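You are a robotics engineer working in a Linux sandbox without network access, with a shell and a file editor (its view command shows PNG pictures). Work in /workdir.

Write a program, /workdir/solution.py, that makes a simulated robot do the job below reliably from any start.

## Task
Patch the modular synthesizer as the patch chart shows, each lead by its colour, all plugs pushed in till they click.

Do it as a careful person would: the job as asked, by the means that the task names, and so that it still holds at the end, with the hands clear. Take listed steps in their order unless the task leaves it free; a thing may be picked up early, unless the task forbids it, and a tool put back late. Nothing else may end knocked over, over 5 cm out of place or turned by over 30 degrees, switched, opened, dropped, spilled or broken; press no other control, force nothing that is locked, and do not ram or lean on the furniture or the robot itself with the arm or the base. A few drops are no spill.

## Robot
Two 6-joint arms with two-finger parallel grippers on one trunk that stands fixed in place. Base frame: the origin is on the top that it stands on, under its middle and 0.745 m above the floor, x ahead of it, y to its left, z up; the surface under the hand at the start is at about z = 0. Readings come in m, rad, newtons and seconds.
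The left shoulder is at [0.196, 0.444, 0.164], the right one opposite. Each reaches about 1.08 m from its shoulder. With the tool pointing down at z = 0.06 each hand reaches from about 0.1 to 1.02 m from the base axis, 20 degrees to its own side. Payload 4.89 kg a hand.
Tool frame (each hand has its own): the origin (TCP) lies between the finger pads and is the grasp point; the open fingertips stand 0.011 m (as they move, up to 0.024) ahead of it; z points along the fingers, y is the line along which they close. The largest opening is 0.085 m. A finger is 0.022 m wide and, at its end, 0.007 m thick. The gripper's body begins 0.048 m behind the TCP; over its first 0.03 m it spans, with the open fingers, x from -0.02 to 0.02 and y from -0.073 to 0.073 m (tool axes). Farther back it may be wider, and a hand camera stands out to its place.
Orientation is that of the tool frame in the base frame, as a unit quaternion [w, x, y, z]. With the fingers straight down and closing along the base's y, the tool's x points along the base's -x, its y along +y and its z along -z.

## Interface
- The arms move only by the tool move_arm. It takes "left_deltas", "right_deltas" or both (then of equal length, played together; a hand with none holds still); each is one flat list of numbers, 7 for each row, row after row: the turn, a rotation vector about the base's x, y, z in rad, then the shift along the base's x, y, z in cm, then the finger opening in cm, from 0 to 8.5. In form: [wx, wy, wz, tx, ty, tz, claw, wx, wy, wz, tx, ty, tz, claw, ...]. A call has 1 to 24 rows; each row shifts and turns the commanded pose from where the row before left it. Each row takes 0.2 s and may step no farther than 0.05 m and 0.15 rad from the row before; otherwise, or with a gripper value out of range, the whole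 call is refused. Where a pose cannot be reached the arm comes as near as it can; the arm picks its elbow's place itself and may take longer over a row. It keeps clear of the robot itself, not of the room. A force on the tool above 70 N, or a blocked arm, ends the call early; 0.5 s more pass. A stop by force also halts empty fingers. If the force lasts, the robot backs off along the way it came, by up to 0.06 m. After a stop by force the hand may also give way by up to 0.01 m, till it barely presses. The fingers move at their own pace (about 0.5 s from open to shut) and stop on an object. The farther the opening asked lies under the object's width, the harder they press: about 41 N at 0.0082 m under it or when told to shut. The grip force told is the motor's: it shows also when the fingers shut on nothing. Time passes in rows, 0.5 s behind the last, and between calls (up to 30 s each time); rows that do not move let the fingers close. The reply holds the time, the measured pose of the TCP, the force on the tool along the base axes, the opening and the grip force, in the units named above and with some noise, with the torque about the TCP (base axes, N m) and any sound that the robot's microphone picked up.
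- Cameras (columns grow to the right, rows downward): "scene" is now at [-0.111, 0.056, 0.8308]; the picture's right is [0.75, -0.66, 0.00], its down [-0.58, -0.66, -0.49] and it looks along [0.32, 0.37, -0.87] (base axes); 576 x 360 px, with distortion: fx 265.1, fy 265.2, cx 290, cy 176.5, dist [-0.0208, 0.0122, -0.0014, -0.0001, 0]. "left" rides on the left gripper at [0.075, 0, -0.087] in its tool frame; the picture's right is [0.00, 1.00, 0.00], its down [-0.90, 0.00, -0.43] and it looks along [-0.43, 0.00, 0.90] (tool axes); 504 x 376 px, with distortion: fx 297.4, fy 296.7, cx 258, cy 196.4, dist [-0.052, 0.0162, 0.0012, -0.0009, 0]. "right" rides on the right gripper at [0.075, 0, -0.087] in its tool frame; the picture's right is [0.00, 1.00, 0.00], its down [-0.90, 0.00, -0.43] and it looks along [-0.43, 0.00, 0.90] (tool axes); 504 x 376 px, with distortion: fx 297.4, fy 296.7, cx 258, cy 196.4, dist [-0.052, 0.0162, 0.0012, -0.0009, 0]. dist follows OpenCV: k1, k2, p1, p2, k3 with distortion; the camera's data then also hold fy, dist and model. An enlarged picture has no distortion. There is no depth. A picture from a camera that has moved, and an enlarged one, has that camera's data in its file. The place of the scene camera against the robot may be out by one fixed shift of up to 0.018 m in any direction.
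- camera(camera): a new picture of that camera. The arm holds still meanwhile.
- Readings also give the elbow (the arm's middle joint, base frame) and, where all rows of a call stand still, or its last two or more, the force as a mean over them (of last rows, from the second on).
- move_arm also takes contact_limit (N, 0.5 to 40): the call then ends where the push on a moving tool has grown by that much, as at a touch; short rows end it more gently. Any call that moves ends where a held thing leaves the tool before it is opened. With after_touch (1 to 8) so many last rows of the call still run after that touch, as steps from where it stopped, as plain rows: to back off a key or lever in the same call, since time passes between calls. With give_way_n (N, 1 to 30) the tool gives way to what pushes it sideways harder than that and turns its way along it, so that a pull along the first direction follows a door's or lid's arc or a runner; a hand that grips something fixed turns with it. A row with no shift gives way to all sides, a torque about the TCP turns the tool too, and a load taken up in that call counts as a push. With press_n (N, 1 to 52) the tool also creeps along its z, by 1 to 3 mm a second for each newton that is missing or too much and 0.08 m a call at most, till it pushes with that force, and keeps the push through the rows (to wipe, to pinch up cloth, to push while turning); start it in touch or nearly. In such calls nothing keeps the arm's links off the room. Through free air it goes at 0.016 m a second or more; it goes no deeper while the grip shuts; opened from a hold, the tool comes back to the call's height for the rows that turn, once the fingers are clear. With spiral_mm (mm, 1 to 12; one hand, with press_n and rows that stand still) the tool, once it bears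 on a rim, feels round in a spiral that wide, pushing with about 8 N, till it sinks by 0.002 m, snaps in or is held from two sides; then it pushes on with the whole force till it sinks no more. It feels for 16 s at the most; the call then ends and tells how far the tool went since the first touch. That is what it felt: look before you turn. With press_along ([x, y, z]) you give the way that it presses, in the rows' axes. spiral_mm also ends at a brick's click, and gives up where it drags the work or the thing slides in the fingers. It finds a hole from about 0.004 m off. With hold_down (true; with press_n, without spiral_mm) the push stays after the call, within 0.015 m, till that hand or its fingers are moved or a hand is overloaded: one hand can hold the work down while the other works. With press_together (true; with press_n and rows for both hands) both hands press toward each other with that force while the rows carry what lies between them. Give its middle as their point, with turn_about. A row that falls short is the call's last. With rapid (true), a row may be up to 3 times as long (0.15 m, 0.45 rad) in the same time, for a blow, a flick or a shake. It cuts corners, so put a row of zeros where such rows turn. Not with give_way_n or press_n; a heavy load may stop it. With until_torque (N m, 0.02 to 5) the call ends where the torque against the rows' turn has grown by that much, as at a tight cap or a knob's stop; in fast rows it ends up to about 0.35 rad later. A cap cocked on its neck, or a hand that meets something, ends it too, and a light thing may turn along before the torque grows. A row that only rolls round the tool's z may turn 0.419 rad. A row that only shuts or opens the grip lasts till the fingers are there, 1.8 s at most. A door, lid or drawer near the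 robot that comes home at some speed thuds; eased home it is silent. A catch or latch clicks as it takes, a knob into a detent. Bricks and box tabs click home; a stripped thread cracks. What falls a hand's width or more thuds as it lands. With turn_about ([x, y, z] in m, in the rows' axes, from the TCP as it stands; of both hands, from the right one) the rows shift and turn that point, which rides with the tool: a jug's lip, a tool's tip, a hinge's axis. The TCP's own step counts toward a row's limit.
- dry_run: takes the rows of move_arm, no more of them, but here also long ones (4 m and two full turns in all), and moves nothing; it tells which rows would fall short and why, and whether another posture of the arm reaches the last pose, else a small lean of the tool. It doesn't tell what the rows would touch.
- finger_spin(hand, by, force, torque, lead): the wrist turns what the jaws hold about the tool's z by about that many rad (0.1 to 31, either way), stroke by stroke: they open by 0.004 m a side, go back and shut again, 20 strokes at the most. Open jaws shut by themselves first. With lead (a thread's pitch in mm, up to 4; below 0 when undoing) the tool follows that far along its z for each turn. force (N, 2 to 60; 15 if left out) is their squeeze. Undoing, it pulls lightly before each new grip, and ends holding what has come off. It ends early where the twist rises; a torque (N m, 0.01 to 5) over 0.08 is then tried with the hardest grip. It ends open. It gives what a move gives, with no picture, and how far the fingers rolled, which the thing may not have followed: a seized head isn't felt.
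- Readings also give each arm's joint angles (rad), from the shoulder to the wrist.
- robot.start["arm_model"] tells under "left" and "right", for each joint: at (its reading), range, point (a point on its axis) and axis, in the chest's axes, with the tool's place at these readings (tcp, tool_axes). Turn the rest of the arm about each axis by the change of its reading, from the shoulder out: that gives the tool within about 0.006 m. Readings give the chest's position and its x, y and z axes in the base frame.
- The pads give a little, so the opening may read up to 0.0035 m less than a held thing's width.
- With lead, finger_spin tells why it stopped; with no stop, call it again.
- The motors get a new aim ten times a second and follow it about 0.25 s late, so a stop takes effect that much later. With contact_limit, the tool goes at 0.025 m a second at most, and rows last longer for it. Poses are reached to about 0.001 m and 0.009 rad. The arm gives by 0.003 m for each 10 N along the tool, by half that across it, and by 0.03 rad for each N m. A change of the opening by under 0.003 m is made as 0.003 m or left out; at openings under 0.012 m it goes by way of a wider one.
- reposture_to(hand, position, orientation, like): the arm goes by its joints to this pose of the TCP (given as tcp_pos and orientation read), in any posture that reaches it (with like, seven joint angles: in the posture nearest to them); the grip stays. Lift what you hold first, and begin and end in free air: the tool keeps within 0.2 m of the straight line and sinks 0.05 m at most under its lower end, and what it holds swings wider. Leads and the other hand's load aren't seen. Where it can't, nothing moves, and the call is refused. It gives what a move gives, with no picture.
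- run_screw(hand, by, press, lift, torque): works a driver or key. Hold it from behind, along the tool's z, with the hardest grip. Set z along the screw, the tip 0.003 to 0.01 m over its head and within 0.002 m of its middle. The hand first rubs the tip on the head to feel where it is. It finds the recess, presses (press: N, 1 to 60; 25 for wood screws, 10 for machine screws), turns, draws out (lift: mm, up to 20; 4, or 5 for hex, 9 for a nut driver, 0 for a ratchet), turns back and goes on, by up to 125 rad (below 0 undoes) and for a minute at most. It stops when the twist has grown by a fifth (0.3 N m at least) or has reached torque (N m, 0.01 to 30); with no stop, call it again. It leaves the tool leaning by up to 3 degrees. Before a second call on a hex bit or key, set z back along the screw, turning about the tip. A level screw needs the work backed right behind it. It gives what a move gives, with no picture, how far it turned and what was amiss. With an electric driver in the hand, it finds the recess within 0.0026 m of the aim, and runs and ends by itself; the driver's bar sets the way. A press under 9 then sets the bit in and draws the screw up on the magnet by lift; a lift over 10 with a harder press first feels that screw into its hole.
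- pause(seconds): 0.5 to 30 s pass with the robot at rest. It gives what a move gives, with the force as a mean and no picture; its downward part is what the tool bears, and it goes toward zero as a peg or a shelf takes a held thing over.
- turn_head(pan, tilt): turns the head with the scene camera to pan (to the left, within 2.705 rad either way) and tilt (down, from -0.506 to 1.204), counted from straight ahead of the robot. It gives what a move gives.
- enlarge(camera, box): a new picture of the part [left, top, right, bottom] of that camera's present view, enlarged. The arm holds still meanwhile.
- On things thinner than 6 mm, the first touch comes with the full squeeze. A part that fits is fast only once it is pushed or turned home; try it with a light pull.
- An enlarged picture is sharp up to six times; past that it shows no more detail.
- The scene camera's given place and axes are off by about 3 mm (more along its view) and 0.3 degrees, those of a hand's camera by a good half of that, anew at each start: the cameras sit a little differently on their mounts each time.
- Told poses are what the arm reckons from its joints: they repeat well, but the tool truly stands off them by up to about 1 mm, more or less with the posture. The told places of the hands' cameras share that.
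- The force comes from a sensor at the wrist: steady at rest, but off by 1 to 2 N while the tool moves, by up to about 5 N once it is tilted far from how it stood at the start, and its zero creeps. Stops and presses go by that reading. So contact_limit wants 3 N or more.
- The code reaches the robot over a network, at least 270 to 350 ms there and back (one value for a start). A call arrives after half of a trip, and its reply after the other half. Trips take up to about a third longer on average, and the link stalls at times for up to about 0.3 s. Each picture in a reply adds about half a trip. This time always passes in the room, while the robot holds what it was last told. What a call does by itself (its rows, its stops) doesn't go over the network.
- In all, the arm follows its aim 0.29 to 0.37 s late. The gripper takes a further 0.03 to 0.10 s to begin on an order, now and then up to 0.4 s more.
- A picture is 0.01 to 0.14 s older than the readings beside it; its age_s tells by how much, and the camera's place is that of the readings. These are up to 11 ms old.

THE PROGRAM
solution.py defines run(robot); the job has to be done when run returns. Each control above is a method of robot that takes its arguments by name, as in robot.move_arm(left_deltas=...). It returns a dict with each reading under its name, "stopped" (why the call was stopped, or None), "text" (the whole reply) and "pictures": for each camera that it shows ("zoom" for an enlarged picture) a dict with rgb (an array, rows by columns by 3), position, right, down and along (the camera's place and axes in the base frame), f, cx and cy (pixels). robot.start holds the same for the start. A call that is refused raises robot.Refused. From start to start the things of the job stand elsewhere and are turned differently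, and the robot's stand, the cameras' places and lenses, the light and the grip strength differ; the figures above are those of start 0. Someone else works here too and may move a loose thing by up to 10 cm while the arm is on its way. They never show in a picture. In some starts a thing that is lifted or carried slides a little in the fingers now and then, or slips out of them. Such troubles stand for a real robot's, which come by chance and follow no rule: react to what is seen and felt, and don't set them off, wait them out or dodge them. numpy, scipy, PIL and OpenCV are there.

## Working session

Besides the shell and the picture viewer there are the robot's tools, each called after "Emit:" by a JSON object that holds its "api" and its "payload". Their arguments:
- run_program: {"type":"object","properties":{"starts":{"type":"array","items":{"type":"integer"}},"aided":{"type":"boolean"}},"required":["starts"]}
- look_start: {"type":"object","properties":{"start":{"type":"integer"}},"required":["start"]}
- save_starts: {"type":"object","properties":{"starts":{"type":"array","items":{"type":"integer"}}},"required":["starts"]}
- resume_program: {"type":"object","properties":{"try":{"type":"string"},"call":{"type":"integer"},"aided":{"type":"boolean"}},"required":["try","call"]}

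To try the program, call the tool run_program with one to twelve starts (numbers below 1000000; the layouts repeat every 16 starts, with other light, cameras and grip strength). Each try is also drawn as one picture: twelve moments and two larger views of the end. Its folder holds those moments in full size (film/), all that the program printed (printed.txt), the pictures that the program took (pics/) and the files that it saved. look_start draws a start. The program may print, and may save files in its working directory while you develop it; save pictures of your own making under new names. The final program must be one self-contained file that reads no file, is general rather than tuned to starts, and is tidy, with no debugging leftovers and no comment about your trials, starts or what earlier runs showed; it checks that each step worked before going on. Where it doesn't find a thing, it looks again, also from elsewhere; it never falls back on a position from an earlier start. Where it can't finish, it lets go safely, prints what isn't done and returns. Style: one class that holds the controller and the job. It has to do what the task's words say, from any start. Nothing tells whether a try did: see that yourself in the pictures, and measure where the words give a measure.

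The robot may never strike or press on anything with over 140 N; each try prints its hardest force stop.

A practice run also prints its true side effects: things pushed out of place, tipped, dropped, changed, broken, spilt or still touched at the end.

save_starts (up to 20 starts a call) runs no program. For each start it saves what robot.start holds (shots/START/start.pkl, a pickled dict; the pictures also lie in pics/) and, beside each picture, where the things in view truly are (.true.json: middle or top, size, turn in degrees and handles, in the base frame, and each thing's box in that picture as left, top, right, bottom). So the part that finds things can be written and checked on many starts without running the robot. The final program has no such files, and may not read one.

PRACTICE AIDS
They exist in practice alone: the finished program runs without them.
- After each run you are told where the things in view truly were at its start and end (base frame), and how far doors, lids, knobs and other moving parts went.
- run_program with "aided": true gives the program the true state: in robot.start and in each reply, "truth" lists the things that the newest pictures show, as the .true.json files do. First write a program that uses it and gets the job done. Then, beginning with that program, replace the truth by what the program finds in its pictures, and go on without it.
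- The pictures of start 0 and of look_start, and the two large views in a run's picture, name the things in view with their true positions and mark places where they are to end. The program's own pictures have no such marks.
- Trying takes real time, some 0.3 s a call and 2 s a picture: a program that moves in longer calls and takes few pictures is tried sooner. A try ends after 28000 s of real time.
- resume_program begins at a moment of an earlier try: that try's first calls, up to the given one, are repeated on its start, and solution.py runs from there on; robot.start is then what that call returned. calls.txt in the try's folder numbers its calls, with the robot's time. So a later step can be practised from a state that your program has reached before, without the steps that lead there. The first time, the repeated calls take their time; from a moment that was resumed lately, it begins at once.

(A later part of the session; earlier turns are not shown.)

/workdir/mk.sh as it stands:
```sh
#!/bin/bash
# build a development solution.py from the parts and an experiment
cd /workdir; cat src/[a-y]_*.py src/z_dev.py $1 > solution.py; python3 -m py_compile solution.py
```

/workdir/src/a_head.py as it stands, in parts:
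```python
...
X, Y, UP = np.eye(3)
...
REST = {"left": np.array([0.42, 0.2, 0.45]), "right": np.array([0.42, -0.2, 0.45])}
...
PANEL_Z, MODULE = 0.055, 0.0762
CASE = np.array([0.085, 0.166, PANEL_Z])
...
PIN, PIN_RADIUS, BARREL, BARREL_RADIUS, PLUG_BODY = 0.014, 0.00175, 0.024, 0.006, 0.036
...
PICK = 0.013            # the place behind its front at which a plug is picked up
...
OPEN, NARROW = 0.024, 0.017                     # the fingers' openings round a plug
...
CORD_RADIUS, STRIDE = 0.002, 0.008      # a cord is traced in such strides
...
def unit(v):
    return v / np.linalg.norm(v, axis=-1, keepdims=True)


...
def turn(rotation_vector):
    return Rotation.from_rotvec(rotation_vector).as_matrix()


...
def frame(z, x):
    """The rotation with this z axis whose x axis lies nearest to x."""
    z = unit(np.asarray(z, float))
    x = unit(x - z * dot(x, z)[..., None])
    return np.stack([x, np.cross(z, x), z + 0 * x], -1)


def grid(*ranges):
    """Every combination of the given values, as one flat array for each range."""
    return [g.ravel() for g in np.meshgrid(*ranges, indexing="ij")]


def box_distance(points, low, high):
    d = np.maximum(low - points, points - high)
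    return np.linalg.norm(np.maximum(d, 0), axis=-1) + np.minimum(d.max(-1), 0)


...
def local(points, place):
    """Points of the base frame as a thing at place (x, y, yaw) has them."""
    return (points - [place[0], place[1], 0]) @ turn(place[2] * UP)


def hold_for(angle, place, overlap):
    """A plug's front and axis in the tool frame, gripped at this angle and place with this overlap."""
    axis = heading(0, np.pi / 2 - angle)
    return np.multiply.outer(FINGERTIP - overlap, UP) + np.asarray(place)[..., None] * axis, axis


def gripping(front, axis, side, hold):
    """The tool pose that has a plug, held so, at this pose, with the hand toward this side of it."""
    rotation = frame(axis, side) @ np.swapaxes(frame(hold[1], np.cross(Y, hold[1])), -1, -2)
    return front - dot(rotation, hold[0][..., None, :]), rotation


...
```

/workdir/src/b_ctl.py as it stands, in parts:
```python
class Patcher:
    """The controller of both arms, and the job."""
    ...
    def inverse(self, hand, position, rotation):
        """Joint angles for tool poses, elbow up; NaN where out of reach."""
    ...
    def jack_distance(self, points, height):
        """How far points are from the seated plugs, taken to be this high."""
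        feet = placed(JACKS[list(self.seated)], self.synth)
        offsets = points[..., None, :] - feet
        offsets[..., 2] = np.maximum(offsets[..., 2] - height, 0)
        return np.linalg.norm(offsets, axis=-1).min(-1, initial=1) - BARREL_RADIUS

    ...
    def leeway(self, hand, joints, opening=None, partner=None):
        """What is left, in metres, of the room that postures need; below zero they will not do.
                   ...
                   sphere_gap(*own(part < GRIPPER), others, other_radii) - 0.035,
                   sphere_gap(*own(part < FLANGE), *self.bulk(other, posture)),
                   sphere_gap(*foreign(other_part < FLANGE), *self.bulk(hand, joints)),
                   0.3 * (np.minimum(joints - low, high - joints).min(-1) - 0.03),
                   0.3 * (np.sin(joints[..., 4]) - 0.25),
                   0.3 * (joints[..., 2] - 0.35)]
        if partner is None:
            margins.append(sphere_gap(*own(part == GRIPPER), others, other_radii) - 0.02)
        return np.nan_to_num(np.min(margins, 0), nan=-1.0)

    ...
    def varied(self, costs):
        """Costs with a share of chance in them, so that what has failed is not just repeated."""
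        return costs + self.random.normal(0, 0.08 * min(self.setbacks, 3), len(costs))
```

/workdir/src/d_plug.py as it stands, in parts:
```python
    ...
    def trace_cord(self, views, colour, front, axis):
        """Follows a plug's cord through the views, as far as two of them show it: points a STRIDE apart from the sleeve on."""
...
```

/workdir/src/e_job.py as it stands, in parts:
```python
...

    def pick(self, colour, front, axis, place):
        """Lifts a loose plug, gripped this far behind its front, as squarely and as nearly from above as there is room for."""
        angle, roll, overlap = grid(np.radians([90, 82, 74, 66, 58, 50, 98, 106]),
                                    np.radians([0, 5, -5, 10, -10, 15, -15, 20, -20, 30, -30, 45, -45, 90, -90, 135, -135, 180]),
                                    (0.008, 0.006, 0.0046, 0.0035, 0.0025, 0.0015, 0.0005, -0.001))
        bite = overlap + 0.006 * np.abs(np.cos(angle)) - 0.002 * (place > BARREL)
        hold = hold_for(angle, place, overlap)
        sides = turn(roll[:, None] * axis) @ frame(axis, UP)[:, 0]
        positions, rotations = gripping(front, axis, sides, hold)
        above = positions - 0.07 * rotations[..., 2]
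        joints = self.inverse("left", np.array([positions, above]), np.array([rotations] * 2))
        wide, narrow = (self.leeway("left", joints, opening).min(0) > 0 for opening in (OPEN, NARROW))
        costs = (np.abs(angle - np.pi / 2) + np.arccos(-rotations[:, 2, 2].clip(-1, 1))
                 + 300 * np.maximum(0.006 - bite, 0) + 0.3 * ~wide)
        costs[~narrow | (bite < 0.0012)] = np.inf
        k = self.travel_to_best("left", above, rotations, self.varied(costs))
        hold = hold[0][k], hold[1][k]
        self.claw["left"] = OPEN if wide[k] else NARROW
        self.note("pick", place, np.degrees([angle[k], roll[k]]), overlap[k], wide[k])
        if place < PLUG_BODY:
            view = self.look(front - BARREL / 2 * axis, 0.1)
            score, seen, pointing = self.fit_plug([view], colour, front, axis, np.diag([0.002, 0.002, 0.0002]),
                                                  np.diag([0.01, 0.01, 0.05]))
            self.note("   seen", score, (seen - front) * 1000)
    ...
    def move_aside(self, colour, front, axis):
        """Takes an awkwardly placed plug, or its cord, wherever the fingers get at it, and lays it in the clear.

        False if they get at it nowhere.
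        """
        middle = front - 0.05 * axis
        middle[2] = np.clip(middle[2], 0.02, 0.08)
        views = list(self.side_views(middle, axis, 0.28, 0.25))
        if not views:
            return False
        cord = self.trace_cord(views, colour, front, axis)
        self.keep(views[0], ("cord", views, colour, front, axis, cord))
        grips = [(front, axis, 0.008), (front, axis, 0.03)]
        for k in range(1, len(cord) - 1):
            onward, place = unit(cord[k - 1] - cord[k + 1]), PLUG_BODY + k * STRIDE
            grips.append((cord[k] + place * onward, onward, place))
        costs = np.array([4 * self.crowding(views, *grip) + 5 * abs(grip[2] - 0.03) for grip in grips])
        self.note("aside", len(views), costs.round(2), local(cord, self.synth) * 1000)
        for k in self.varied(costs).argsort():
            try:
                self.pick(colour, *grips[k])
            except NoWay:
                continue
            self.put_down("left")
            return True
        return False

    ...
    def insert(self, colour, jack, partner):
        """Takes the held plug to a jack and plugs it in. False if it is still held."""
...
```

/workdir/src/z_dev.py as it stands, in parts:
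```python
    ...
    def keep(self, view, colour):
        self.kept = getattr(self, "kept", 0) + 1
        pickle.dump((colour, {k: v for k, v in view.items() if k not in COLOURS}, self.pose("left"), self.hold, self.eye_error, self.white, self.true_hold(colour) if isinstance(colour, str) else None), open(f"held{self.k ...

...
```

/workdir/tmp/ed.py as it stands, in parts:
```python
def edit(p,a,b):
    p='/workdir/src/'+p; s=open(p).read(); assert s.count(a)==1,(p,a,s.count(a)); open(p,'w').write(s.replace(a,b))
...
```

```bash
cd /workdir && sed -n 330,620p src/e_job.py; cat src/z_dev.py exp5.py exp8.py
```

```text
        self.grip("right", 0)
        self.tell("vise", "right")
        if not self.holds("right", PIN_RADIUS):
            raise Trouble(f"the right hand missed the {colour} plug's pin")

    def take_from_right(self, colour):
        """Swings the left hand round the plug that the right one holds, and takes it with the grip for plugging in."""
        front, axis = self.held_plug()
        place = self.hold[0][0] / self.hold[1][0]
        grip = np.arctan2(*self.hold[1][::2]), place, FINGERTIP - (self.hold[0] - place * self.hold[1])[2]
        self.hold = None
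        for _ in range(3):
            self.grip("left", OPEN)
            views = []
            for goal in (HALFWAY_GRIP, PLUG_GRIP):
                grips = np.linspace(grip, goal, int(abs(goal[0] - grip[0]) / 0.1) + 2)[1:]
                if self.follow("left", *gripping(front, axis, UP, hold_for(*grips.T)))["stopped"]:
                    raise Trouble("the left hand met something")
                views.append(self.look(front - 0.014 * axis, 0.08))
                grip = goal
            turns = frame(axis, UP).T * [[0.1], [0.004], [0.001]]
            score, seen, pointing = self.fit_plug(views, colour, front, axis, 0.002 * np.eye(3), turns)
            self.note("in vise", score, (seen - front) @ frame(axis, UP) * 1000, np.degrees(np.cross(axis, pointing) @ frame(axis, UP)), self.true_plug(colour, seen, pointing))
            if not self.holds("right", PIN_RADIUS):
                break
            if score > 0.6:
                front, axis = seen - SHADOW * UP, pointing
            self.line("left", *gripping(front, axis, UP, hold_for(*PLUG_GRIP)))
            self.grip("left", 0)
            self.tell("regripped")
            if self.holds("left", BARREL_RADIUS):
                position, rotation = self.pose("left")
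                self.hold = (front - position) @ rotation * [1, 0, 1], unit(axis @ rotation * [1, 0, 1])
                self.back_off("right")
                self.check_hold(colour)
                self.rest("right")
                return
        raise Trouble(f"the left hand did not get the {colour} plug back")

    # ------------------------------------------------------------------ plugging in

    def sides(self, jack, hold, preferred):
        """The sides of a jack for the left hand to stand on with this hold, and what speaks against each."""
        foot = placed(JACKS[jack], self.synth)
        sides = heading(np.radians(np.arange(-180, 180, 6)))
        positions, rotations = gripping(foot, -UP, sides, hold)
        room = np.min([self.leeway("left", self.inverse("left", positions + by, rotations), OPEN)
                       for by in (0, 0.06 * UP, OVER_CORDS * UP, -0.08 * rotations[..., 2])], 0)
        hand = positions[:, None] + self.gripper_spheres(OPEN)[:, :3] @ np.swapaxes(rotations, 1, 2)
        in_cords = np.maximum(0.02 - self.jack_distance(hand, TAIL + 0.02), 0).mean(1)
        costs = 300 * in_cords - sides @ (unit((foot - self.shoulder["left"]) * [1, 1, 0]) + preferred)
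        return sides, np.where(room > 0.002, self.varied(costs), np.inf)

    def lay_out(self, side, posture):
        """Lets the other plug of the held lead down in the clear, with the hand turned much as it will be at the jack."""
        spots, costs = self.clearings()
        k, swing = grid(np.arange(len(spots)), (0, 0.3, -0.3, 0.6, -0.6, 1.2, -1.2))
        sides = turn(np.outer(swing, UP)) @ side
        positions, rotations = gripping(spots[k] + np.array([[0.26 * UP], [0.12 * UP]]), -UP, sides, self.hold)
        joints = self.inverse("left", positions, np.array([rotations] * 2))
        costs = costs[k] + 0.3 * np.abs(swing) + 2 * (np.abs(joints - posture).max((0, 2)) > 3)
        costs[self.leeway("left", joints).min(0) < 0.005] = np.inf
        with suppress(NoWay):
            best = self.travel_to_best("left", positions[0], rotations, costs)
            self.note("lay out", local(spots[k[best]], self.synth), swing[best], costs[best])
            self.travel("left", positions[1, best], rotations[best])

    def press(self, force, **options):
        """Pushes the left hand down with this force; tells whether a click was heard."""
        position, rotation = self.pose("left")
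        clicks = self.clicks
        reply = self.follow("left", [position] * 7, [rotation] * 7, press_n=force, press_along=[0, 0, -1], **options)
        self.tell(f"pressed {force} {options}")
        return self.clicks > clicks

    def press_home(self, forces):
        """Pushes ever harder till a click is heard, and tells whether it was. Then eases off."""
        clicked = any(self.press(force) for force in forces)
        if self.state["left_contact_force"][2] < 20:
            clicked |= self.press(25)
        for _ in range(3):      # fingers that open under a hard push lift the plug again
            if self.state["left_contact_force"][2] > 6:
                self.press(4)
        return clicked

    def let_go(self):
        """Leaves a plug in its jack."""
        self.hold = None
        self.back_off("left", 0.08)
        self.shift("left", 0.08 * UP)

    def draw_out(self):
        """Lifts the held plug out of its jack, unless the jack holds it. Tells whether it came."""
        self.shift("left", 0.002 * UP)
        came = not any(self.shift("left", 0.009 * UP, step=step, contact_limit=5)["stopped"] for step in (0.0005, 0.002))
        self.tell(f"drawn out {came}")
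        return came

    def circle_down(self, foot, side):
        """Lifts the held plug over the cords and brings it down to a jack in circles, which sheds a cord that it meets."""
        top = PANEL_Z + OVER_CORDS - 0.02 * (self.tether is None)
        self.advance("left", (top - self.held_plug()[0][2]) * UP, step=0.015)
        heights = np.maximum(np.arange(self.held_plug()[0][2] - PANEL_Z, -0.005, -0.0025), PIN + 0.003)
        positions, rotation = gripping(foot + np.outer(heights, UP), -UP, side, self.hold)
        rotations = np.array([rotation] * len(heights))
        swings = 0.012 * heading(np.pi / 4 * np.arange(len(heights)) + self.random.uniform(0, 2 * np.pi))
        swings[self.leeway("left", self.inverse("left", positions + swings, rotations), NARROW) < 0] = 0
        self.follow("left", positions + swings, rotations, contact_limit=8)
        self.tell(f"circled {np.count_nonzero(swings[:, 0])} of {len(swings)}")

    def enter(self, foot, side):
        """Stands the held plug's pin in a jack, feeling for the hole if need be. Tells whether it went in."""
        self.reach("left", *gripping(foot + (PIN + 0.004) * UP, -UP, side, self.hold))
        self.note("hover", foot, self.true_plug(self.colour, foot + (PIN + 0.004) * UP, -UP))
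        self.shift("left", -0.012 * UP, step=0.001, contact_limit=7)
        self.tell("entered")
        for _ in range(2):
            if self.held_plug()[0][2] > PANEL_Z + PIN - 0.003:
                self.press(12, spiral_mm=4)
        return self.held_plug()[0][2] <= PANEL_Z + PIN - 0.003

    def seat(self, colour, jack, side):
        """Puts the held plug in the jack below it, with no cord caught under it, and lets go. False if it is still held."""
        foot, clicks = placed(JACKS[jack], self.synth), self.clicks
        for repeat in range(3):
            if repeat or self.refusals[jack]:
                self.circle_down(foot, side)
            if not self.enter(foot, side):
                return False
            if repeat == 2 or self.clicks > clicks or not self.cord_at(foot) or not self.draw_out():
                break
        self.press_home([] if self.clicks > clicks else [20, 30, 40])
        if self.clicks == clicks:
            self.refusals[jack] += 1
            if self.refusals[jack] == 1 and self.draw_out():
                return False
        self.let_go()
        self.seated[jack] = colour
        if self.clicks == clicks:
            self.silent.add(jack)
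            self.push_again(jack, [25, 35, 45, 52])
        return True

    def insert(self, colour, jack, partner):
        """Takes the held plug to a jack and plugs it in. False if it is still held."""
        away = unit(JACKS[jack] - JACKS[partner]) @ turn(self.synth[2] * UP).T
        sides, costs = self.sides(jack, self.hold, (-0.3 if self.tether is None else 0.5) * away)
        if np.isinf(costs).all():
            return False
        foot = placed(JACKS[jack], self.synth)
        positions, rotations = gripping(foot + 0.06 * UP, -UP, sides, self.hold)
        if self.tether is None:     # it stays low, so that the lead's other plug stays on the table
            self.lay_out(sides[costs.argmin()], self.inverse("left", positions, rotations)[costs.argmin()])
            k = self.travel_to_best("left", positions, rotations, costs)
        else:
            k = self.travel_to_best("left", positions + (OVER_CORDS - 0.06) * UP, rotations, costs)
            self.reach("left", positions[k], step=0.012)
        self.note("side", np.degrees(np.arctan2(sides[k][1], sides[k][0])))
        place = self.fit_panel([self.look(foot, 0.2)], self.synth)
        if place is None:
            place = self.fit_panel([self.look(foot, 0.3)], self.synth)
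        if place is None:
            raise Trouble("the synthesizer is no longer where it was")
        self.synth = place
        slide = self.check_hold(colour)
        self.reach("left", *gripping(placed(JACKS[jack] + (PIN + 0.012) * UP, place), -UP, sides[k], self.hold), step=0.015)
        self.save()
        if slide + self.check_hold(colour) < 0.005 and self.seat(colour, jack, sides[k]):
            return True
        self.shift("left", 0.05 * UP, step=0.01)
        return False

    def push_again(self, jack, forces, height=0.004):
        """Pushes on the back of a plug that stands this far out of its jack."""
        colour, hold = self.seated.pop(jack), hold_for(*SLEEVE_GRIP)
        sides, costs = self.sides(jack, hold, 0)
        self.seated[jack] = colour
        positions, rotations = gripping(placed(JACKS[jack] + height * UP, self.synth), -UP, sides, hold)
        k = self.travel_to_best("left", positions - 0.08 * rotations[..., 2], rotations, costs)
        self.reach("left", positions[k], step=0.02, contact_limit=10)
        if self.grip("left", 0) < 0.004:
            raise Trouble(f"the fingers missed the {colour} plug")
        self.tell("took seated")
        if self.press_home(forces):
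            self.silent.discard(jack)
        self.let_go()
        self.pushes[jack] += 1

    def plug_in(self, colour, jack, partner):
        """Fetches a loose plug of a lead and puts it in a jack; partner is the lead's other jack."""
        self.survey()
        self.tether = placed(JACKS[partner], self.synth) + TAIL * UP if partner in self.seated else None
        self.end = np.sign(JACKS[[jack, partner], 1].sum())
        self.fetch(colour)
        near = placed(np.array([0.02, 0.27 * self.end, 0.22]), self.synth) if self.tether is None else self.tether + 0.1 * UP
        for _ in range(3):
            self.pass_to_right(colour, near)
            self.take_from_right(colour)
            if self.insert(colour, jack, partner):
                return
            self.setbacks += 1
        raise Trouble(f"the {colour} plug does not find its jack")

    # ------------------------------------------------------------------ the job

    def clear_hands(self):
        """Gets both hands empty and out of the way, laying down what they hold."""
        if self.hold is not None and self.claw["left"] == 0 and self.state["left_finger_gap"] > 0.0015:
            order, loaded = ("right", "left"), "left"
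        else:
            order, loaded, self.hold = HANDS, "right" if self.holds("right", PIN_RADIUS) else None, None
        for hand in order:
            with suppress(Trouble):
                if hand == loaded:
                    self.put_down(hand)
            if hand == "left":
                self.hold = None
            with suppress(Trouble):
                if self.claw[hand] == 0 or self.pose(hand)[0][2] < REST[hand][2] - 0.01:
                    self.back_off(hand)
            with suppress(Trouble):
                self.rest(hand)
        with suppress(Trouble):
            self.rest(order[0])

    def attempt(self, step, *arguments):
        """Runs a step; if that fails, says why and clears the hands. Returns what the step gives, or None."""
        try:
            return step(*arguments)
        except Trouble as trouble:
            print(f"Setback: {trouble}.")
            self.note("TROUBLE", trouble)
            self.cap()
            self.setbacks += 1
            self.clear_hands()
            return None

    def patch(self, colour, jacks):
        """Plugs in both ends of a lead, the one nearer an end of the synthesizer first."""
        self.setbacks = 0
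        while self.setbacks < 6:
            jack, partner = sorted(jacks, key=lambda j: (j in self.seated, -abs(JACKS[j, 1])))
            if jack in self.seated:
                return
            self.note("=====", colour, jack)
            self.save()
            self.attempt(self.plug_in, colour, jack, partner)

    def review(self):
        """Inspects the patch and pushes in what stands out. Tells whether all was in order."""
        self.survey()
        heights = {**dict.fromkeys(self.silent, 0.004), **self.inspect()}
        faults = {jack: height for jack, height in heights.items() if height > PROUD + 0.0005 * self.pushes[jack]}
        for jack, height in faults.items():
            if height > PIN:
                del self.seated[jack]
                self.silent.discard(jack)
                self.pushes[jack] = 0
            else:
                self.push_again(jack, [25] if height < 0.0025 else [25, 35, 45, 52], height)
        return not faults and len(self.seated) == 2 * len(self.leads)

    def work(self):
        """Does the job, and prints what is left undone."""
        for hand in HANDS:
            self.claw[hand] = OPEN
            self.shift(hand, max(0.36 - self.pose(hand)[0][2], 0) * UP)
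        self.attempt(self.rest, "right")
        done = False
        for _ in range(4):
            if not self.leads:
                self.attempt(self.survey)
            for colour, jacks in self.leads or []:
                self.patch(colour, jacks)
            self.save()
            done = bool(self.seated) and self.attempt(self.review)
            if done:
                break
        self.clear_hands()
        missing = [colour for colour, jacks in self.leads or [] if not all(jack in self.seated for jack in jacks)]
        if done:
            print("The synthesizer is patched.")
        elif not self.leads:
            print("Not done: the chart could not be read, so nothing is patched.")
        elif missing:
            print(f"Not done: these leads are not plugged in at both ends: {', '.join(missing)}.")
        else:
            print("Not sure: every lead is plugged in, but not every plug was seen to be home.")

    def note(self, *a):
        print(f"[{self.state['time']:.0f}]", *[np.round(x, 4).round(2).tolist() if isinstance(x, np.ndarray) and x.ndim > 1 else np.round(x, 4) if isinstance(x, (np.ndarray, float)) else x for x in a], file=LOG, flush=True)

    @property
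    def colour(self):
        p = self.held_plug()[0]
        T = [t for t in self.state.get("truth", []) if t["name"].endswith(" jack plug")]
        return min(T, key=lambda t: np.linalg.norm(t["centre"] - p))["name"].split()[0] if T else "red"

    def truth(self, name):
        return [t for t in self.state.get("truth", []) if t["name"] == name]

    def true_plug(self, colour, front, axis):
        T = self.truth(colour + " jack plug")
        if not T: return None
        e = [np.array(t["centre"]) - (front - 0.011 * axis) for t in T]; k = np.argmin(np.linalg.norm(e, axis=1))
        return "true-est", (e[k] * 1000).round(1).tolist(), "tilt", T[k]["tilt"], round(float(np.degrees(np.arccos(-axis[2]))))

    def true_hold(self, colour):
        T = self.truth(colour + " jack plug")
        if not T: return None
        p, R = self.pose("left"); m = self.hold[0] - 0.011 * self.hold[1]
        e = [(np.array(t["centre"]) - p) @ R - m for t in T]; k = np.argmin(np.linalg.norm(e, axis=1))
        return "true-est(tool)", (e[k] * 1000).round(1).tolist(), "tilt", T[k]["tilt"], round(float(np.degrees(np.arccos(-(R @ self.hold[1])[2]))))

    def keep(self, view, colour):
        self.kept = getattr(self, "kept", 0) + 1
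        pickle.dump((colour, {k: v for k, v in view.items() if k not in COLOURS}, self.pose("left"), self.hold, self.eye_error, self.white, self.true_hold(colour) if isinstance(colour, str) else None), open(f"held{self.kept:02d}.pkl", "wb"))

    def save(self):
        n = self.robot.n
        self.note("call", n)
        pickle.dump({k: getattr(self, k) for k in ("synth", "chart", "eye_error", "white", "leads", "seated", "claw", "hold", "tether")}, open(f"state{n}.pkl", "wb"))

    def snap(self, cam, target=None, half=100):
        if target is None:
            return self.call("camera", camera=cam)
        p = self.robot.start["pictures"][cam] if cam == "scene" else None
        if p is None:
            pos, R = self.pose(cam); o = pos + R @ self.eye; A = R @ self.eye_axes; p = dict(self.robot.start["pictures"][cam], position=o, right=A[:, 0], down=A[:, 1], along=A[:, 2])
        u = self.project(p, np.array(target), np.zeros(6)); H, W = p["rgb"].shape[:2]
        h = np.array([half, half * H / W]); u = np.clip(u, h, [W, H] - h)
        return self.call("enlarge", camera=cam, box=np.r_[u - h, u + h].tolist())

    def tell(self, tag, hand="left"):
        s = self.state
        self.note(tag, self.pose(hand)[0], "F", s[hand + "_contact_force"], "T", s[hand + "_ft_torque"], "gap", s[hand + "_finger_gap"], s[hand + "_gripper_force"], [l[:170] for l in s["text"].split("\n") if not l.startswith(("left", "right", "chest", "head", "time"))])

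np.set_printoptions(precision=4, suppress=True, linewidth=200)
import pickle, sys
LOG = open('log.txt', 'w') if 'robot_link' in sys.argv[0] or __name__ == '<run_path>' else sys.stdout
def resumed(robot, n):
    full = pickle.load(open(f'/workdir/shots/{n}/start.pkl', 'rb'))
    class Shim:
        Refused = robot.Refused
        start = full
        def __getattr__(s, k): return getattr(robot, k)
    c = Patcher(Shim()); c.state.update(robot.start)
    for h in HANDS: c.claw[h] = 0.0 if c.state[h + '_gripper_force'] > 10 else min(0.085, c.state[h + '_finger_gap'])
    return c

class Counted:
    def __init__(s, robot): s.r = robot; s.n = 0; s.start = robot.start; s.Refused = robot.Refused
    def __getattr__(s, k):
        def f(**a):
            s.n += 1
            r = getattr(s.r, k)(**a)
            if k == "move_arm":
                extra = [l[:150] for l in r["text"].split("\n") if not l.startswith(("left", "right", "chest", "head", "time", "stops so far")) and "force on the tool changed" not in l]
                if extra and "press_n" not in a: print(f"   call {s.n} t={r['time']}", list(a), extra, file=LOG, flush=True)
            return r
        return f

class Capped(Exception): pass
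def cap(self):
    self.troubles = getattr(self, "troubles", 0) + 1
    try: self.look(); self.call("camera", camera="scene")
    except Trouble: pass
    if self.troubles > CAP or self.state["time"] > 1800: raise Capped
CAP = 3
Patcher.cap = cap
def run(robot):
    c=Patcher(Counted(robot))
    try: c.work()
    except Capped: print('CAPPED',c.seated)
CASES=[('029_start48',224,'yellow',[1,6]),('029_start63',449,'green',[7,10]),('029_start57',0,'blue',[4,9])][:2]
def run(robot):
    def t(c): return abs(float([l for l in open(f'/workdir/runs/{c[0]}/log.txt') if l.strip().endswith(f'call {c[1]}')][0][1:].split(']')[0])-robot.start['time'])
    r,call,colour,jacks=min(CASES,key=t)
    c=resumed(robot,int(r.split('start')[1])); c.__dict__.update(pickle.load(open(f'/workdir/runs/{r}/state{call}.pkl','rb')))
    c.save=lambda:None
    try: c.patch(colour,jacks); c.clear_hands()
    except Capped: print('CAPPED',c.seated)
```

```bash
cd /workdir && cat tmp/ed.py && cat tmp/tr.py && ls runs | tail -30 && ls runs/031*
```

```text
def edit(p,a,b):
    p='/workdir/src/'+p; s=open(p).read(); assert s.count(a)==1,(p,a,s.count(a)); open(p,'w').write(s.replace(a,b))
def between(p,a,b,new):
    p='/workdir/src/'+p; s=open(p).read(); i=s.index(a); j=s.index(b,i); open(p,'w').write(s[:i]+new+s[j:])
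import sys,glob,pickle,time
src=''.join(open(f).read() for f in sorted(glob.glob('/workdir/src/[a-z]_*.py'))).replace('for _ in range(11):','for _ in range(36):')
exec(src)
st=pickle.load(open('/workdir/shots/48/start.pkl','rb'))
class R: start=st
P=Patcher(R); P.__dict__.update(pickle.load(open('runs/029_start48/state224.pkl','rb')))
P.state['right_joint angles']=np.insert(P.inverse('right',REST['right'],frame(-UP,-Y)),2,0)
c,v,p,h,e,w,t=pickle.load(open(sys.argv[1],'rb'))
_,views,colour,front,axis,cord=c
t0=time.time(); cord=P.trace_cord(views,colour,front,axis); print(time.time()-t0)
for k in range(1,len(cord)-1):
    ax=unit(cord[k-1]-cord[k+1]); place=0.05; front=cord[k]+place*ax
    angle, roll, overlap = grid(np.radians([90, 82, 74, 66, 58, 50, 98, 106,114,122,130]),np.radians([0, 5, -5, 10, -10, 15, -15, 20, -20, 30, -30, 45, -45, 90, -90, 135, -135, 180]),(0.008,0.0035))
    hold = hold_for(angle, place, overlap)
    sides = turn(roll[:, None] * ax) @ frame(ax, UP)[:, 0]
    positions, rotations = gripping(front, ax, sides, hold)
    above = positions - 0.07 * rotations[..., 2]
    joints = P.inverse("left", np.array([positions, above]), np.array([rotations] * 2))
    wd=P.leeway('left',joints,NARROW).min(0)
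    print(round(PLUG_BODY+k*STRIDE,3),(local(cord[k],P.synth)*1000).round(),(wd>0).sum(),wd.max().round(4), np.degrees([angle[wd.argmax()],roll[wd.argmax()]]))
ims=[]
for v in views:
    im=v['rgb'].copy()
    for q in P.project(v,cord): cv2.circle(im,q.round().astype(int).tolist(),2,(255,0,255),-1)
    ims.append(im)
cv2.imwrite('/workdir/tmp/m.png',np.vstack([np.hstack(ims[:2]),np.hstack(ims[2:])])[...,::-1])
022_start16
022_start17
022_start18
022_start19
022_start24
022_start26
022_start28
022_start31
024_start19
025_start28
026_start33
026_start35
026_start36
026_start37
026_start42
026_start44
026_start45
026_start46
028_start36
029_start19
029_start36
029_start48
029_start50
029_start54
029_start55
029_start56
029_start57
029_start59
029_start63
031_start48
calls.txt
film
film.png
held01.pkl
held02.pkl
held03.pkl
held04.pkl
held05.pkl
held06.pkl
held07.pkl
held08.pkl
held09.pkl
held10.pkl
held11.pkl
held12.pkl
held13.pkl
held14.pkl
held15.pkl
held16.pkl
held17.pkl
held18.pkl
held19.pkl
held20.pkl
held21.pkl
log.txt
pics
printed.txt
solution.py
```

```bash
cd /workdir && cut -c1-200 runs/031_start48/log.txt | head -70; grep -n "CASE" src/*.py
```

```text
[431] ===== yellow 6
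[439] panel [ 268.1412  412.6161 -177.685 ] 15 15 0.1898
[439] legend [1. 1. 1. 1.]
[444] spotted [(0.6, [0.191, 0.552, 0.006])]
[450] measured 0.9698 [0.2047 0.5824 0.0058] [ 0.3469  0.9242 -0.1597] ('true-est', [0.1, 0.8, -0.5], 'tilt', 82, 81)
[463] aside 4 [1.01 0.45 1.22 1.74 1.8  2.11 1.72 1.58 1.15 0.78 0.51 0.43] [[-98.87, 120.91, 11.53], [-99.18, 112.96, 12.38], [-100.41, 105.07, 11.95], [-102.62, 97.49, 10.64], [-106.22, 90.59, 8.81]
[480] spotted [(0.78, [0.206, 0.58, 0.006])]
[487] measured 1.0 [0.2046 0.5824 0.0064] [ 0.347   0.9255 -0.1516] ('true-est', [0.2, 0.7, -1.0], 'tilt', 82, 81)
[500] aside 4 [0.97 0.53 1.12 1.71 1.72 2.09 1.82 1.64 1.24 0.79 0.54 0.43] [[-98.96, 120.92, 11.81], [-99.53, 112.98, 12.61], [-100.51, 105.07, 11.95], [-103.09, 97.56, 11.03], [-106.43, 90.69, 8.64]
[516] spotted [(0.65, [0.209, 0.538, 0.061]), (0.64, [0.217, 0.447, 0.061])]
[522] measured 0.7717 [0.2047 0.5812 0.0056] [ 0.346   0.9256 -0.1536] ('true-est', [0.1, 2.0, -0.3], 'tilt', 82, 81)
[535] aside 4 [1.05 0.33 1.08 1.9  1.75 2.21 1.84 1.48 0.95 0.74 0.52 0.43] [[-98.62, 119.69, 11.13], [-99.66, 111.78, 11.7], [-100.25, 103.84, 12.52], [-103.07, 96.67, 10.37], [-106.63, 89.93, 7.94],
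[556] measured 0.6021 [0.2641 0.4961 0.0966] [ 0.237  -0.6651  0.7082] ('true-est', [-2.5, 7.6, -22.8], 'tilt', 0, 135)
[560] spotted []
[564] spotted [(0.96, [0.205, 0.581, 0.006]), (0.64, [0.222, 0.436, 0.061]), (0.62, [0.242, 0.445, 0.061])]
[570] measured 1.0 [0.2046 0.582  0.0055] [ 0.3468  0.9263 -0.1471] ('true-est', [0.3, 1.2, -0.1], 'tilt', 82, 82)
[583] aside 4 [1.08 0.45 1.12 1.75 1.77 2.1  1.68 1.53 1.18 0.79 0.53 0.43] [[-98.92, 120.44, 10.79], [-99.47, 112.47, 11.22], [-100.05, 104.53, 11.95], [-102.67, 97.08, 10.66], [-106.28, 90.38, 8.19]
[612] spotted []
[612] TROUBLE no yellow plug is found within reach
[620] ===== yellow 6
[623] panel [ 267.6483  412.5902 -177.366 ] 17 17 0.1604
[623] legend [1. 1. 1. 1.]
[628] spotted [(0.57, [0.211, 0.56, 0.061])]
[635] measured 0.8 [0.2044 0.5806 0.0056] [ 0.3447  0.9265 -0.1506] ('true-est', [0.4, 2.6, -0.2], 'tilt', 82, 81)
[648] aside 4 [0.96 0.44 1.23 1.96 1.9  2.24 1.86 1.53 1.06 0.79 0.52 0.43] [[-98.25, 119.2, 10.97], [-98.98, 111.28, 11.84], [-100.12, 103.37, 11.98], [-103.07, 96.18, 10.09], [-106.28, 89.37, 7.37],
[665] spotted [(0.79, [0.206, 0.58, 0.006]), (0.58, [0.262, 0.453, 0.061]), (0.58, [0.202, 0.423, 0.061])]
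[671] measured 1.0 [0.2048 0.5825 0.0062] [ 0.3467  0.9241 -0.1607] ('true-est', [0.0, 0.7, -1.0], 'tilt', 82, 81)
[684] aside 4 [0.8  0.44 1.07 1.74 1.74 1.97 1.57 1.5  1.21 0.83 0.6  0.43] [[-98.25, 121.21, 12.0], [-98.53, 113.22, 11.68], [-99.69, 105.32, 11.18], [-102.14, 97.89, 9.52], [-105.77, 91.13, 7.25], [
[716] spotted [(0.64, [0.215, 0.569, 0.061]), (0.62, [0.205, 0.445, 0.061])]
[722] measured 0.7851 [0.2038 0.5793 0.006 ] [ 0.3461  0.9335 -0.0941] ('true-est', [1.0, 4.0, -0.0], 'tilt', 82, 85)
[734] aside 4 [0.86 0.65 1.27 1.84 1.97 1.73 1.77 1.21 0.83 0.59 0.44 0.43] [[-98.55, 117.53, 9.37], [-99.35, 109.57, 9.52], [-101.45, 101.87, 9.01], [-103.72, 94.21, 8.6], [-107.69, 87.4, 7.23], [-11
[759] spotted []
[763] spotted [(0.93, [0.205, 0.582, 0.006]), (0.64, [0.194, 0.442, 0.061])]
[769] measured 0.9974 [0.2042 0.5806 0.0059] [ 0.3449  0.9326 -0.1065] ('true-est', [0.6, 2.6, -0.1], 'tilt', 82, 84)
[782] aside 4 [1.09 0.55 1.18 1.87 1.93 1.95 1.78 1.4  0.97 0.6  0.5  0.43] [[-98.4, 118.95, 9.78], [-99.17, 110.99, 9.93], [-100.65, 103.13, 9.86], [-103.09, 95.62, 8.59], [-106.81, 88.86, 6.48], [-1
[802] spotted [(0.65, [0.21, 0.547, 0.061])]
[808] measured 0.7924 [0.2047 0.5815 0.0058] [ 0.3439  0.9262 -0.1547] ('true-est', [0.1, 1.7, -0.5], 'tilt', 82, 81)
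[821] aside 4 [0.95 0.32 1.1  1.83 1.64 2.11 1.77 1.58 1.02 0.74 0.5  0.43] [[-98.05, 120.17, 11.41], [-98.92, 112.22, 11.3], [-100.11, 104.31, 11.11], [-102.82, 97.08, 9.02], [-106.11, 90.13, 6.8], [
[821] TROUBLE no yellow plug is found within reach
[840] ===== yellow 6
[844] panel [ 267.7454  412.4347 -177.669 ] 17 17 0.1604
[844] legend [1. 1. 1. 1.]
[848] spotted [(0.63, [0.218, 0.592, 0.061]), (0.56, [0.239, 0.457, 0.061])]
[854] measured 0.7819 [0.2046 0.5812 0.0063] [ 0.3466  0.9266 -0.1457] ('true-est', [0.2, 2.0, -0.9], 'tilt', 82, 82)
[867] aside 4 [0.92 0.4  1.13 1.87 1.76 2.17 1.8  1.51 1.   0.72 0.5  0.43] [[-98.4, 119.94, 11.54], [-98.95, 111.97, 11.88], [-100.25, 104.1, 11.26], [-102.87, 96.83, 9.21], [-106.58, 90.07, 7.05], [
[888] spotted [(0.94, [0.205, 0.58, 0.006]), (0.57, [0.242, 0.417, 0.061])]
[894] measured 0.9999 [0.204  0.5814 0.0093] [ 0.3388  0.9408 -0.0146] ('true-est', [0.7, 2.0, -2.4], 'tilt', 82, 89)
[907] aside 4 [0.87 0.47 1.09 1.85 1.63 2.08 1.76 1.42 0.92 0.59 0.47 0.43] [[-98.64, 119.52, 9.79], [-99.36, 111.56, 9.55], [-100.83, 103.7, 9.24], [-103.09, 96.09, 8.25], [-106.38, 89.06, 6.3], [-11
[928] spotted [(0.62, [0.209, 0.539, 0.061]), (0.58, [0.19, 0.443, 0.061])]
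[935] measured 0.77 [0.2048 0.5817 0.0057] [ 0.3477  0.9263 -0.1449] ('true-est', [0.0, 1.5, -0.3], 'tilt', 82, 82)
[949] aside 4 [0.97 0.44 1.14 1.89 1.75 2.17 1.67 1.58 1.11 0.75 0.54 0.43] [[-98.3, 120.42, 10.89], [-99.22, 112.47, 11.01], [-100.17, 104.53, 11.26], [-103.02, 97.13, 10.19], [-106.05, 90.5, 6.92], 
[976] spotted []
[980] spotted [(0.95, [0.205, 0.583, 0.006]), (0.6, [0.153, 0.467, 0.006]), (0.61, [0.255, 0.468, 0.061]), (0.61, [0.236, 0.441, 0.061]), (0.54, [0.264, 0.483, 0.061])]
[986] measured 1.0 [0.2046 0.5823 0.0079] [ 0.3473  0.9232 -0.1643] ('true-est', [0.3, 0.8, -2.7], 'tilt', 82, 81)
[998] aside 4 [0.83 0.45 1.07 1.54 1.7  2.08 1.72 1.54 1.12 0.75 0.56 0.43] [[-98.64, 121.11, 13.79], [-98.63, 113.13, 13.24], [-99.79, 105.25, 12.47], [-102.29, 97.95, 10.35], [-105.97, 91.01, 8.86],
[1025] spotted [(0.69, [0.211, 0.545, 0.061]), (0.57, [0.253, 0.54, 0.061])]
[1031] measured 0.7792 [0.2034 0.582  0.0285] [0.3132 0.7555 0.5755] ('true-est', [1.0, 1.3, -15.2], 'tilt', 83, 125)
[1044] aside 4 [0.62 0.6  0.77 1.18 1.3  1.4  1.07 0.91 0.63 0.46 0.39 0.43] [[-99.56, 126.77, 7.8], [-101.22, 120.11, 3.7], [-103.37, 112.41, 3.94], [-105.95, 104.88, 4.72], [-109.65, 97.8, 4.17], [-
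[1060] TROUBLE no yellow plug is found within reach
[1069] ===== yellow 6
[1072] panel [ 267.507   412.4298 -177.1246] 17 17 0.1081
[1072] legend [1. 1. 1. 1.]
[1076] spotted [(0.61, [0.201, 0.578, 0.006]), (0.53, [0.237, 0.464, 0.061])]
[1082] measured 0.9996 [0.2062 0.5847 0.0053] [ 0.4331  0.8749 -0.2166] ('true-est', [-0.4, -0.1, -0.7], 'tilt', 83, 77)
[1095] aside 4 [0.54 1.1  0.86 1.33 1.28 1.38 0.96 0.68 0.53 0.35 0.39 0.43] [[-100.55, 125.01, 13.1], [-101.78, 117.14, 13.87], [-103.72, 109.58, 12.11], [-106.68, 102.89, 8.88], [-110.55, 96.32, 6.4
[1121] spotted [(0.91, [0.207, 0.581, 0.006]), (0.58, [0.183, 0.448, 0.061]), (0.51, [0.147, 0.496, 0.006])]
[1127] measured 0.9985 [0.2054 0.5836 0.0062] [ 0.4275  0.8985 -0.0995] ('true-est', [0.3, 1.3, -0.3], 'tilt', 83, 84)
[1139] aside 4 [0.82 0.85 0.96 1.29 1.36 1.1  0.81 0.71 0.31 0.35 0.39 0.43] [[-100.77, 123.01, 9.78], [-102.35, 115.18, 9.45], [-104.62, 107.55, 8.62], [-107.9, 100.45, 6.95], [-112.27, 93.83, 5.95],
[1167] spotted [(0.63, [0.166, 0.478, 0.006]), (0.53, [0.216, 0.49, 0.061]), (0.55, [0.239, 0.616, 0.006])]
[1186] measured 0.8889 [0.2298 0.6161 0.0061] [ 0.6898  0.7114 -0.1343] ('true-est', [-0.2, 0.7, -0.6], 'tilt', 83, 82)
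src/a_head.py:35:CASE = np.array([0.085, 0.166, PANEL_Z])
src/b_ctl.py:138:            distances += [box_distance(p, -CASE, CASE), self.jack_distance(points, PLUG_BODY - BARREL_RADIUS),
src/b_ctl.py:139:                          np.maximum(knobs, box_distance(p, -CASE, CASE + [0, 0, 0.013]))]
src/d_plug.py:82:        return PANEL_Z * (np.abs(local(points, self.synth))[..., :2] < CASE[:2]).all(-1)
```

```bash
cd /workdir && cp -r src tmp/src_031 && python3 - <<'E'
exec(open('tmp/ed.py').read())
edit('a_head.py','CASE = np.array([0.085, 0.166, PANEL_Z])\n','CASE = np.array([0.08, 0.166, PANEL_Z])\nCHEEK = np.array([[-0.085, 0.153, -1], [0.085, 0.166, PANEL_Z]])     # one at each end of the case\n')
edit('b_ctl.py','''            distances += [box_distance(p, -CASE, CASE), self.jack_distance(points, PLUG_BODY - BARREL_RADIUS),
''','''            distances += [box_distance(p, -CASE, CASE), box_distance(np.abs(p), *CHEEK),
                          self.jack_distance(points, PLUG_BODY - BARREL_RADIUS),
''')
edit('e_job.py','np.radians([90, 82, 74, 66, 58, 50, 98, 106]),','np.radians(np.arange(50, 107 if place == PICK else 131, 8)),')
E
cat > tmp/tr2.py <<'E'
import sys,glob,pickle,time
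src=''.join(open(f).read() for f in sorted(glob.glob('/workdir/src/[a-z]_*.py'))).replace('for _ in range(11):','for _ in range(24):')
exec(src)
st=pickle.load(open('/workdir/shots/48/start.pkl','rb'))
class R: start=st
P=Patcher(R); P.__dict__.update(pickle.load(open('runs/029_start48/state224.pkl','rb')))
P.state['right_joint angles']=np.insert(P.inverse('right',REST['right'],frame(-UP,-Y)),2,0)
c,v,p,h,e,w,t=pickle.load(open(sys.argv[1],'rb'))
_,views,colour,front,axis,cord=c
cord=P.trace_cord(views,colour,front,axis)
grips=[(front,axis,0.008),(front,axis,0.013),(front,axis,0.03)]
for k in range(1,len(cord)-1):
    ax=unit(cord[k-1]-cord[k+1]); place=PLUG_BODY+k*STRIDE; grips.append((cord[k]+place*ax,ax,place))
for front,ax,place in grips:
    angle, roll, overlap = grid(np.radians(np.arange(50,131,8)),np.radians([0, 5, -5, 10, -10, 15, -15, 20, -20, 30, -30, 45, -45, 90, -90, 135, -135, 180]),(0.008,0.006,0.0035))
    hold = hold_for(angle, place, overlap)
    sides = turn(roll[:, None] * ax) @ frame(ax, UP)[:, 0]
    positions, rotations = gripping(front, ax, sides, hold)
    above = positions - 0.07 * rotations[..., 2]
    joints = P.inverse("left", np.array([positions, above]), np.array([rotations] * 2))
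    wd=P.leeway('left',joints,NARROW).min(0)
    print(round(place,3),(local(front-place*ax,P.synth)*1000).round(),(wd>0).sum(),wd.max().round(4), np.degrees([angle[wd.argmax()],roll[wd.argmax()]]),overlap[wd.argmax()])
E
python3 tmp/tr2.py runs/031_start48/held01.pkl
```

```text
0.008 [-93. 148.   7.] 0 -0.0074 [ 98. -30.] 0.0035
0.013 [-94. 143.   8.] 0 -0.0066 [ 98. -30.] 0.0035
0.03 [-97. 126.  11.] 0 -0.0049 [106. -30.] 0.0035
0.044 [-98. 112.  12.] 0 -0.0041 [122. -30.] 0.0035
0.052 [-100.  105.   12.] 0 -0.0033 [122. -30.] 0.0035
0.06 [-102.   97.   11.] 0 -0.0046 [130. -30.] 0.0035
0.068 [-106.   90.    9.] 0 -0.0063 [130. -30.] 0.0035
0.076 [-109.   83.    7.] 0 -0.0083 [130. -30.] 0.0035
0.084 [-113.   77.    5.] 0 -0.0096 [130. -20.] 0.0035
0.092 [-117.   70.    3.] 0 -0.0102 [130. -10.] 0.0035
0.1 [-119.   62.    3.] 0 -0.0123 [122. -20.] 0.0035
0.108 [-121.   55.    5.] 0 -0.0105 [122. -15.] 0.0035
0.116 [-121.   47.    8.] 0 -0.0172 [114.   0.] 0.0035
0.124 [-120.   41.   13.] 0 -0.018 [98. 15.] 0.0035
0.132 [-119.   35.   19.] 0 -0.0194 [74. 30.] 0.0035
0.14 [-116.   32.   26.] 0 -0.0188 [66. 45.] 0.0035
0.148 [-113.   29.   32.] 0 -0.0266 [82. 45.] 0.0035
0.156 [-109.   28.   39.] 0 -0.027 [50. 90.] 0.0035
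0.164 [-104.   27.   46.] 0 -0.0162 [50. 90.] 0.0035
0.172 [-100.   27.   52.] 0 -0.0151 [50. 90.] 0.0035
0.18 [-96.  28.  59.] 0 -0.0141 [58. 90.] 0.008
0.188 [-91.  27.  65.] 0 -0.0092 [50. 90.] 0.008
0.196 [-86.  27.  72.] 0 -0.0094 [50. 90.] 0.0035
0.204 [-80.  26.  77.] 0 -0.0054 [50. 90.] 0.008
0.212 [-75.  26.  84.] 0 -0.0019 [50. 90.] 0.0035
0.22 [-71.  26.  90.] 6 0.0031 [ 50. -90.] 0.0035
```

```bash
cd /workdir && cat > tmp/tr3.py <<'E'
import sys,glob,pickle,time
src=''.join(open(f).read() for f in sorted(glob.glob('/workdir/src/[a-z]_*.py'))).replace('for _ in range(11):','for _ in range(6):').replace("        return np.nan_to_num(np.min(margins, 0), nan=-1.0)","        self.M=np.array(margins)\n        return np.nan_to_num(np.min(margins, 0), nan=-1.0)")
exec(src)
st=pickle.load(open('/workdir/shots/48/start.pkl','rb'))
class R: start=st
P=Patcher(R); P.__dict__.update(pickle.load(open('runs/029_start48/state224.pkl','rb')))
P.state['right_joint angles']=np.insert(P.inverse('right',REST['right'],frame(-UP,-Y)),2,0)
print(P.synth,P.shoulder, local(P.shoulder['left'],P.synth))
c,v,p,h,e,w,t=pickle.load(open(sys.argv[1],'rb'))
_,views,colour,front,axis,cord=c
cord=P.trace_cord(views,colour,front,axis)
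grips=[(front,axis,0.008),(front,axis,0.013),(front,axis,0.03)]
for k in range(1,len(cord)-1):
    ax=unit(cord[k-1]-cord[k+1]); place=PLUG_BODY+k*STRIDE; grips.append((cord[k]+place*ax,ax,place))
for front,ax,place in grips:
    angle, roll, overlap = grid(np.radians(np.arange(50,171,8)),np.radians(np.arange(-60,61,5)),(0.008,0.006,0.0035,0.002))
    hold = hold_for(angle, place, overlap)
    sides = turn(roll[:, None] * ax) @ frame(ax, UP)[:, 0]
    positions, rotations = gripping(front, ax, sides, hold)
    above = positions - 0.07 * rotations[..., 2]
    joints = P.inverse("left", np.array([positions, above]), np.array([rotations] * 2))
    wd=P.leeway('left',joints,NARROW).min(0); k=wd.argmax()
    print(round(place,3),(local(front-place*ax,P.synth)*1000).round(),(wd>0).sum(),wd.max().round(4), np.degrees([angle[k],roll[k]]),overlap[k], (P.M[:,:,k].min(1)*1000).round())
E
python3 tmp/tr3.py runs/031_start48/held01.pkl
```

```text
[ 0.2674  0.4132 -0.1781] {'left': array([0.0601, 0.42  , 0.1641]), 'right': array([ 0.0601, -0.42  ,  0.1641])} [-0.2053 -0.03    0.1641]
0.008 [-93. 148.   7.] 0 -0.0071 [ 98. -25.] 0.0035 [ -7. 235.  28.   5.  65. 400. 374. 724.  45. 221. 652. 764.]
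0.013 [-94. 143.   8.] 0 -0.0047 [ 98. -25.] 0.002 [ -5. 232.  23.  -0.  65. 394. 367. 720.  43. 221. 653. 759.]
0.03 [-97. 126.  11.] 0 -0.0037 [106. -30.] 0.002 [ -4. 271.  25.   6.  66. 459. 433. 722.  59. 222. 636. 759.]
0.044 [-98. 112.  12.] 0 -0.003 [122. -30.] 0.002 [ -3. 284.  22.   5.  66. 478. 452. 719.  64. 224. 630. 746.]
0.052 [-99. 105.  11.] 0 -0.0029 [122. -30.] 0.002 [ -3. 249.   8.  -3.  67. 427. 401. 708.  52. 224. 642. 735.]
0.06 [-102.   97.   10.] 0 -0.0042 [130. -30.] 0.002 [ -4. 257.  20.  14.  67. 436. 410. 708.  62. 225. 630. 727.]
0.068 [-105.   90.    8.] 0 -0.0046 [130. -25.] 0.002 [ -5. 207.   8.  -2.  67. 375. 349. 696.  44. 225. 648. 719.]
0.076 [-109.   83.    5.] 0 -0.0074 [130. -25.] 0.002 [ -7. 206.   6.  -3.  67. 375. 349. 688.  41. 225. 651. 713.]
```

```bash
cd /workdir && python3 - <<'E'
exec(open('tmp/ed.py').read())
edit('e_job.py','''    def pick(self, colour, front, axis, place):
        """Lifts a loose plug, gripped this far behind its front, as squarely and as nearly from above as there is room for."""
''','''    def pick(self, colour, front, axis, place, graze=0.0):
        """Lifts a loose plug, gripped this far behind its front, as squarely and as nearly from above as there is room for.

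        The fingers may use up as much as graze of the room that they are meant to keep.
        """
''')
edit('e_job.py','''        wide, narrow = (self.leeway("left", joints, opening).min(0) > 0 for opening in (OPEN, NARROW))
        costs = (np.abs(angle - np.pi / 2) + np.arccos(-rotations[:, 2, 2].clip(-1, 1))
                 + 300 * np.maximum(0.006 - bite, 0) + 0.3 * ~wide)
        costs[~narrow | (bite < 0.0012)] = np.inf
''','''        wide = self.leeway("left", joints, OPEN).min(0) > 0
        lack = np.maximum(-self.leeway("left", joints, NARROW).min(0), 0)
        costs = (np.abs(angle - np.pi / 2) + np.arccos(-rotations[:, 2, 2].clip(-1, 1))
                 + 300 * (np.maximum(0.006 - bite, 0) + lack) + 0.3 * ~wide)
        costs[(lack > graze) | (bite < 0.0012)] = np.inf
''')
edit('e_job.py','''        for k in self.varied(costs).argsort():
            try:
                self.pick(colour, *grips[k])
''','''        for graze, k in zip(*grid((0, 0.005), self.varied(costs).argsort())):
            try:
                self.pick(colour, *grips[k], graze)
''')
E
./mk.sh exp8.py && python3 -c "
import numpy as np
print([g.ravel() for g in np.meshgrid((0,0.005),np.array([2,0,1]),indexing='ij')])"
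```

```text
[array([0.   , 0.   , 0.   , 0.005, 0.005, 0.005]), array([2, 0, 1, 2, 0, 1])]
```

Emit:
{"api": "resume_program", "payload": {"try": "029_start48", "call": 224, "aided": true}}

```text
start 48: the program ran to its end; ended at 673 s after 133 calls; force stops 0; side effects: none; picture: runs/032_start48/film.png
truly, at the start (base frame, m): red synthesizer lead middle [0.126, 0.633, 0.003]; red jack plug middle [0.132, 0.729, 0.006], turned 162.0 degrees; red jack plug middle [0.181, 0.712, 0.006], turned -19.0 degrees; yellow synthesizer lead middle [0.337, 0.588, 0.002]; yellow jack plug middle [0.33, 0.675, 0.006], turned 164.0 degrees; yellow jack plug middle [0.38, 0.66, 0.006], turned -17.0 degrees; blue synthesizer lead middle [0.199, 0.242, 0.002]; blue jack plug middle [0.142, 0.174, 0.006], turned 173.0 degrees; blue jack plug middle [0.193, 0.167, 0.006], turned 172.0 degrees; green synthesizer lead middle [0.363, 0.263, 0.003]; green jack plug middle [0.376, 0.166, 0.006], turned 24.0 degrees; green jack plug middle [0.423, 0.188, 0.006], turned 22.0 degrees; longest diffuser block middle [0.315, -0.125, 0.048], turned -90.0 degrees; medium diffuser block middle [0.39, -0.2, 0.026], turned -90.0 degrees; long diffuser block middle [0.24, -0.125, 0.037], turned -90.0 degrees; medium diffuser block middle [0.315, -0.2, 0.026], turned -90.0 degrees
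truly, at the end (base frame, m): red synthesizer lead middle [0.239, 0.511, 0.089]; red jack plug middle [0.274, 0.47, 0.066], turned -152.0 degrees; red jack plug middle [0.287, 0.545, 0.066], turned -168.0 degrees; yellow synthesizer lead middle [0.248, 0.48, 0.107]; yellow jack plug middle [0.261, 0.395, 0.066], turned -158.0 degrees; yellow jack plug middle [0.259, 0.511, 0.066], turned -146.0 degrees; blue synthesizer lead middle [0.199, 0.242, 0.002]; blue jack plug middle [0.142, 0.174, 0.006], turned 173.0 degrees; blue jack plug middle [0.193, 0.167, 0.006], turned 172.0 degrees; green synthesizer lead middle [0.363, 0.263, 0.003]; green jack plug middle [0.376, 0.166, 0.006], turned 24.0 degrees; green jack plug middle [0.423, 0.188, 0.006], turned 22.0 degrees; long diffuser block middle [0.39, -0.275, 0.037], turned -90.0 degrees; longest diffuser block middle [0.315, -0.125, 0.048], turned -90.0 degrees; medium diffuser block middle [0.39, -0.2, 0.026], turned -90.0 degrees; medium diffuser block middle [0.315, -0.2, 0.026], turned -90.0 degrees
Setback: the yellow plug is no longer where it was.
```

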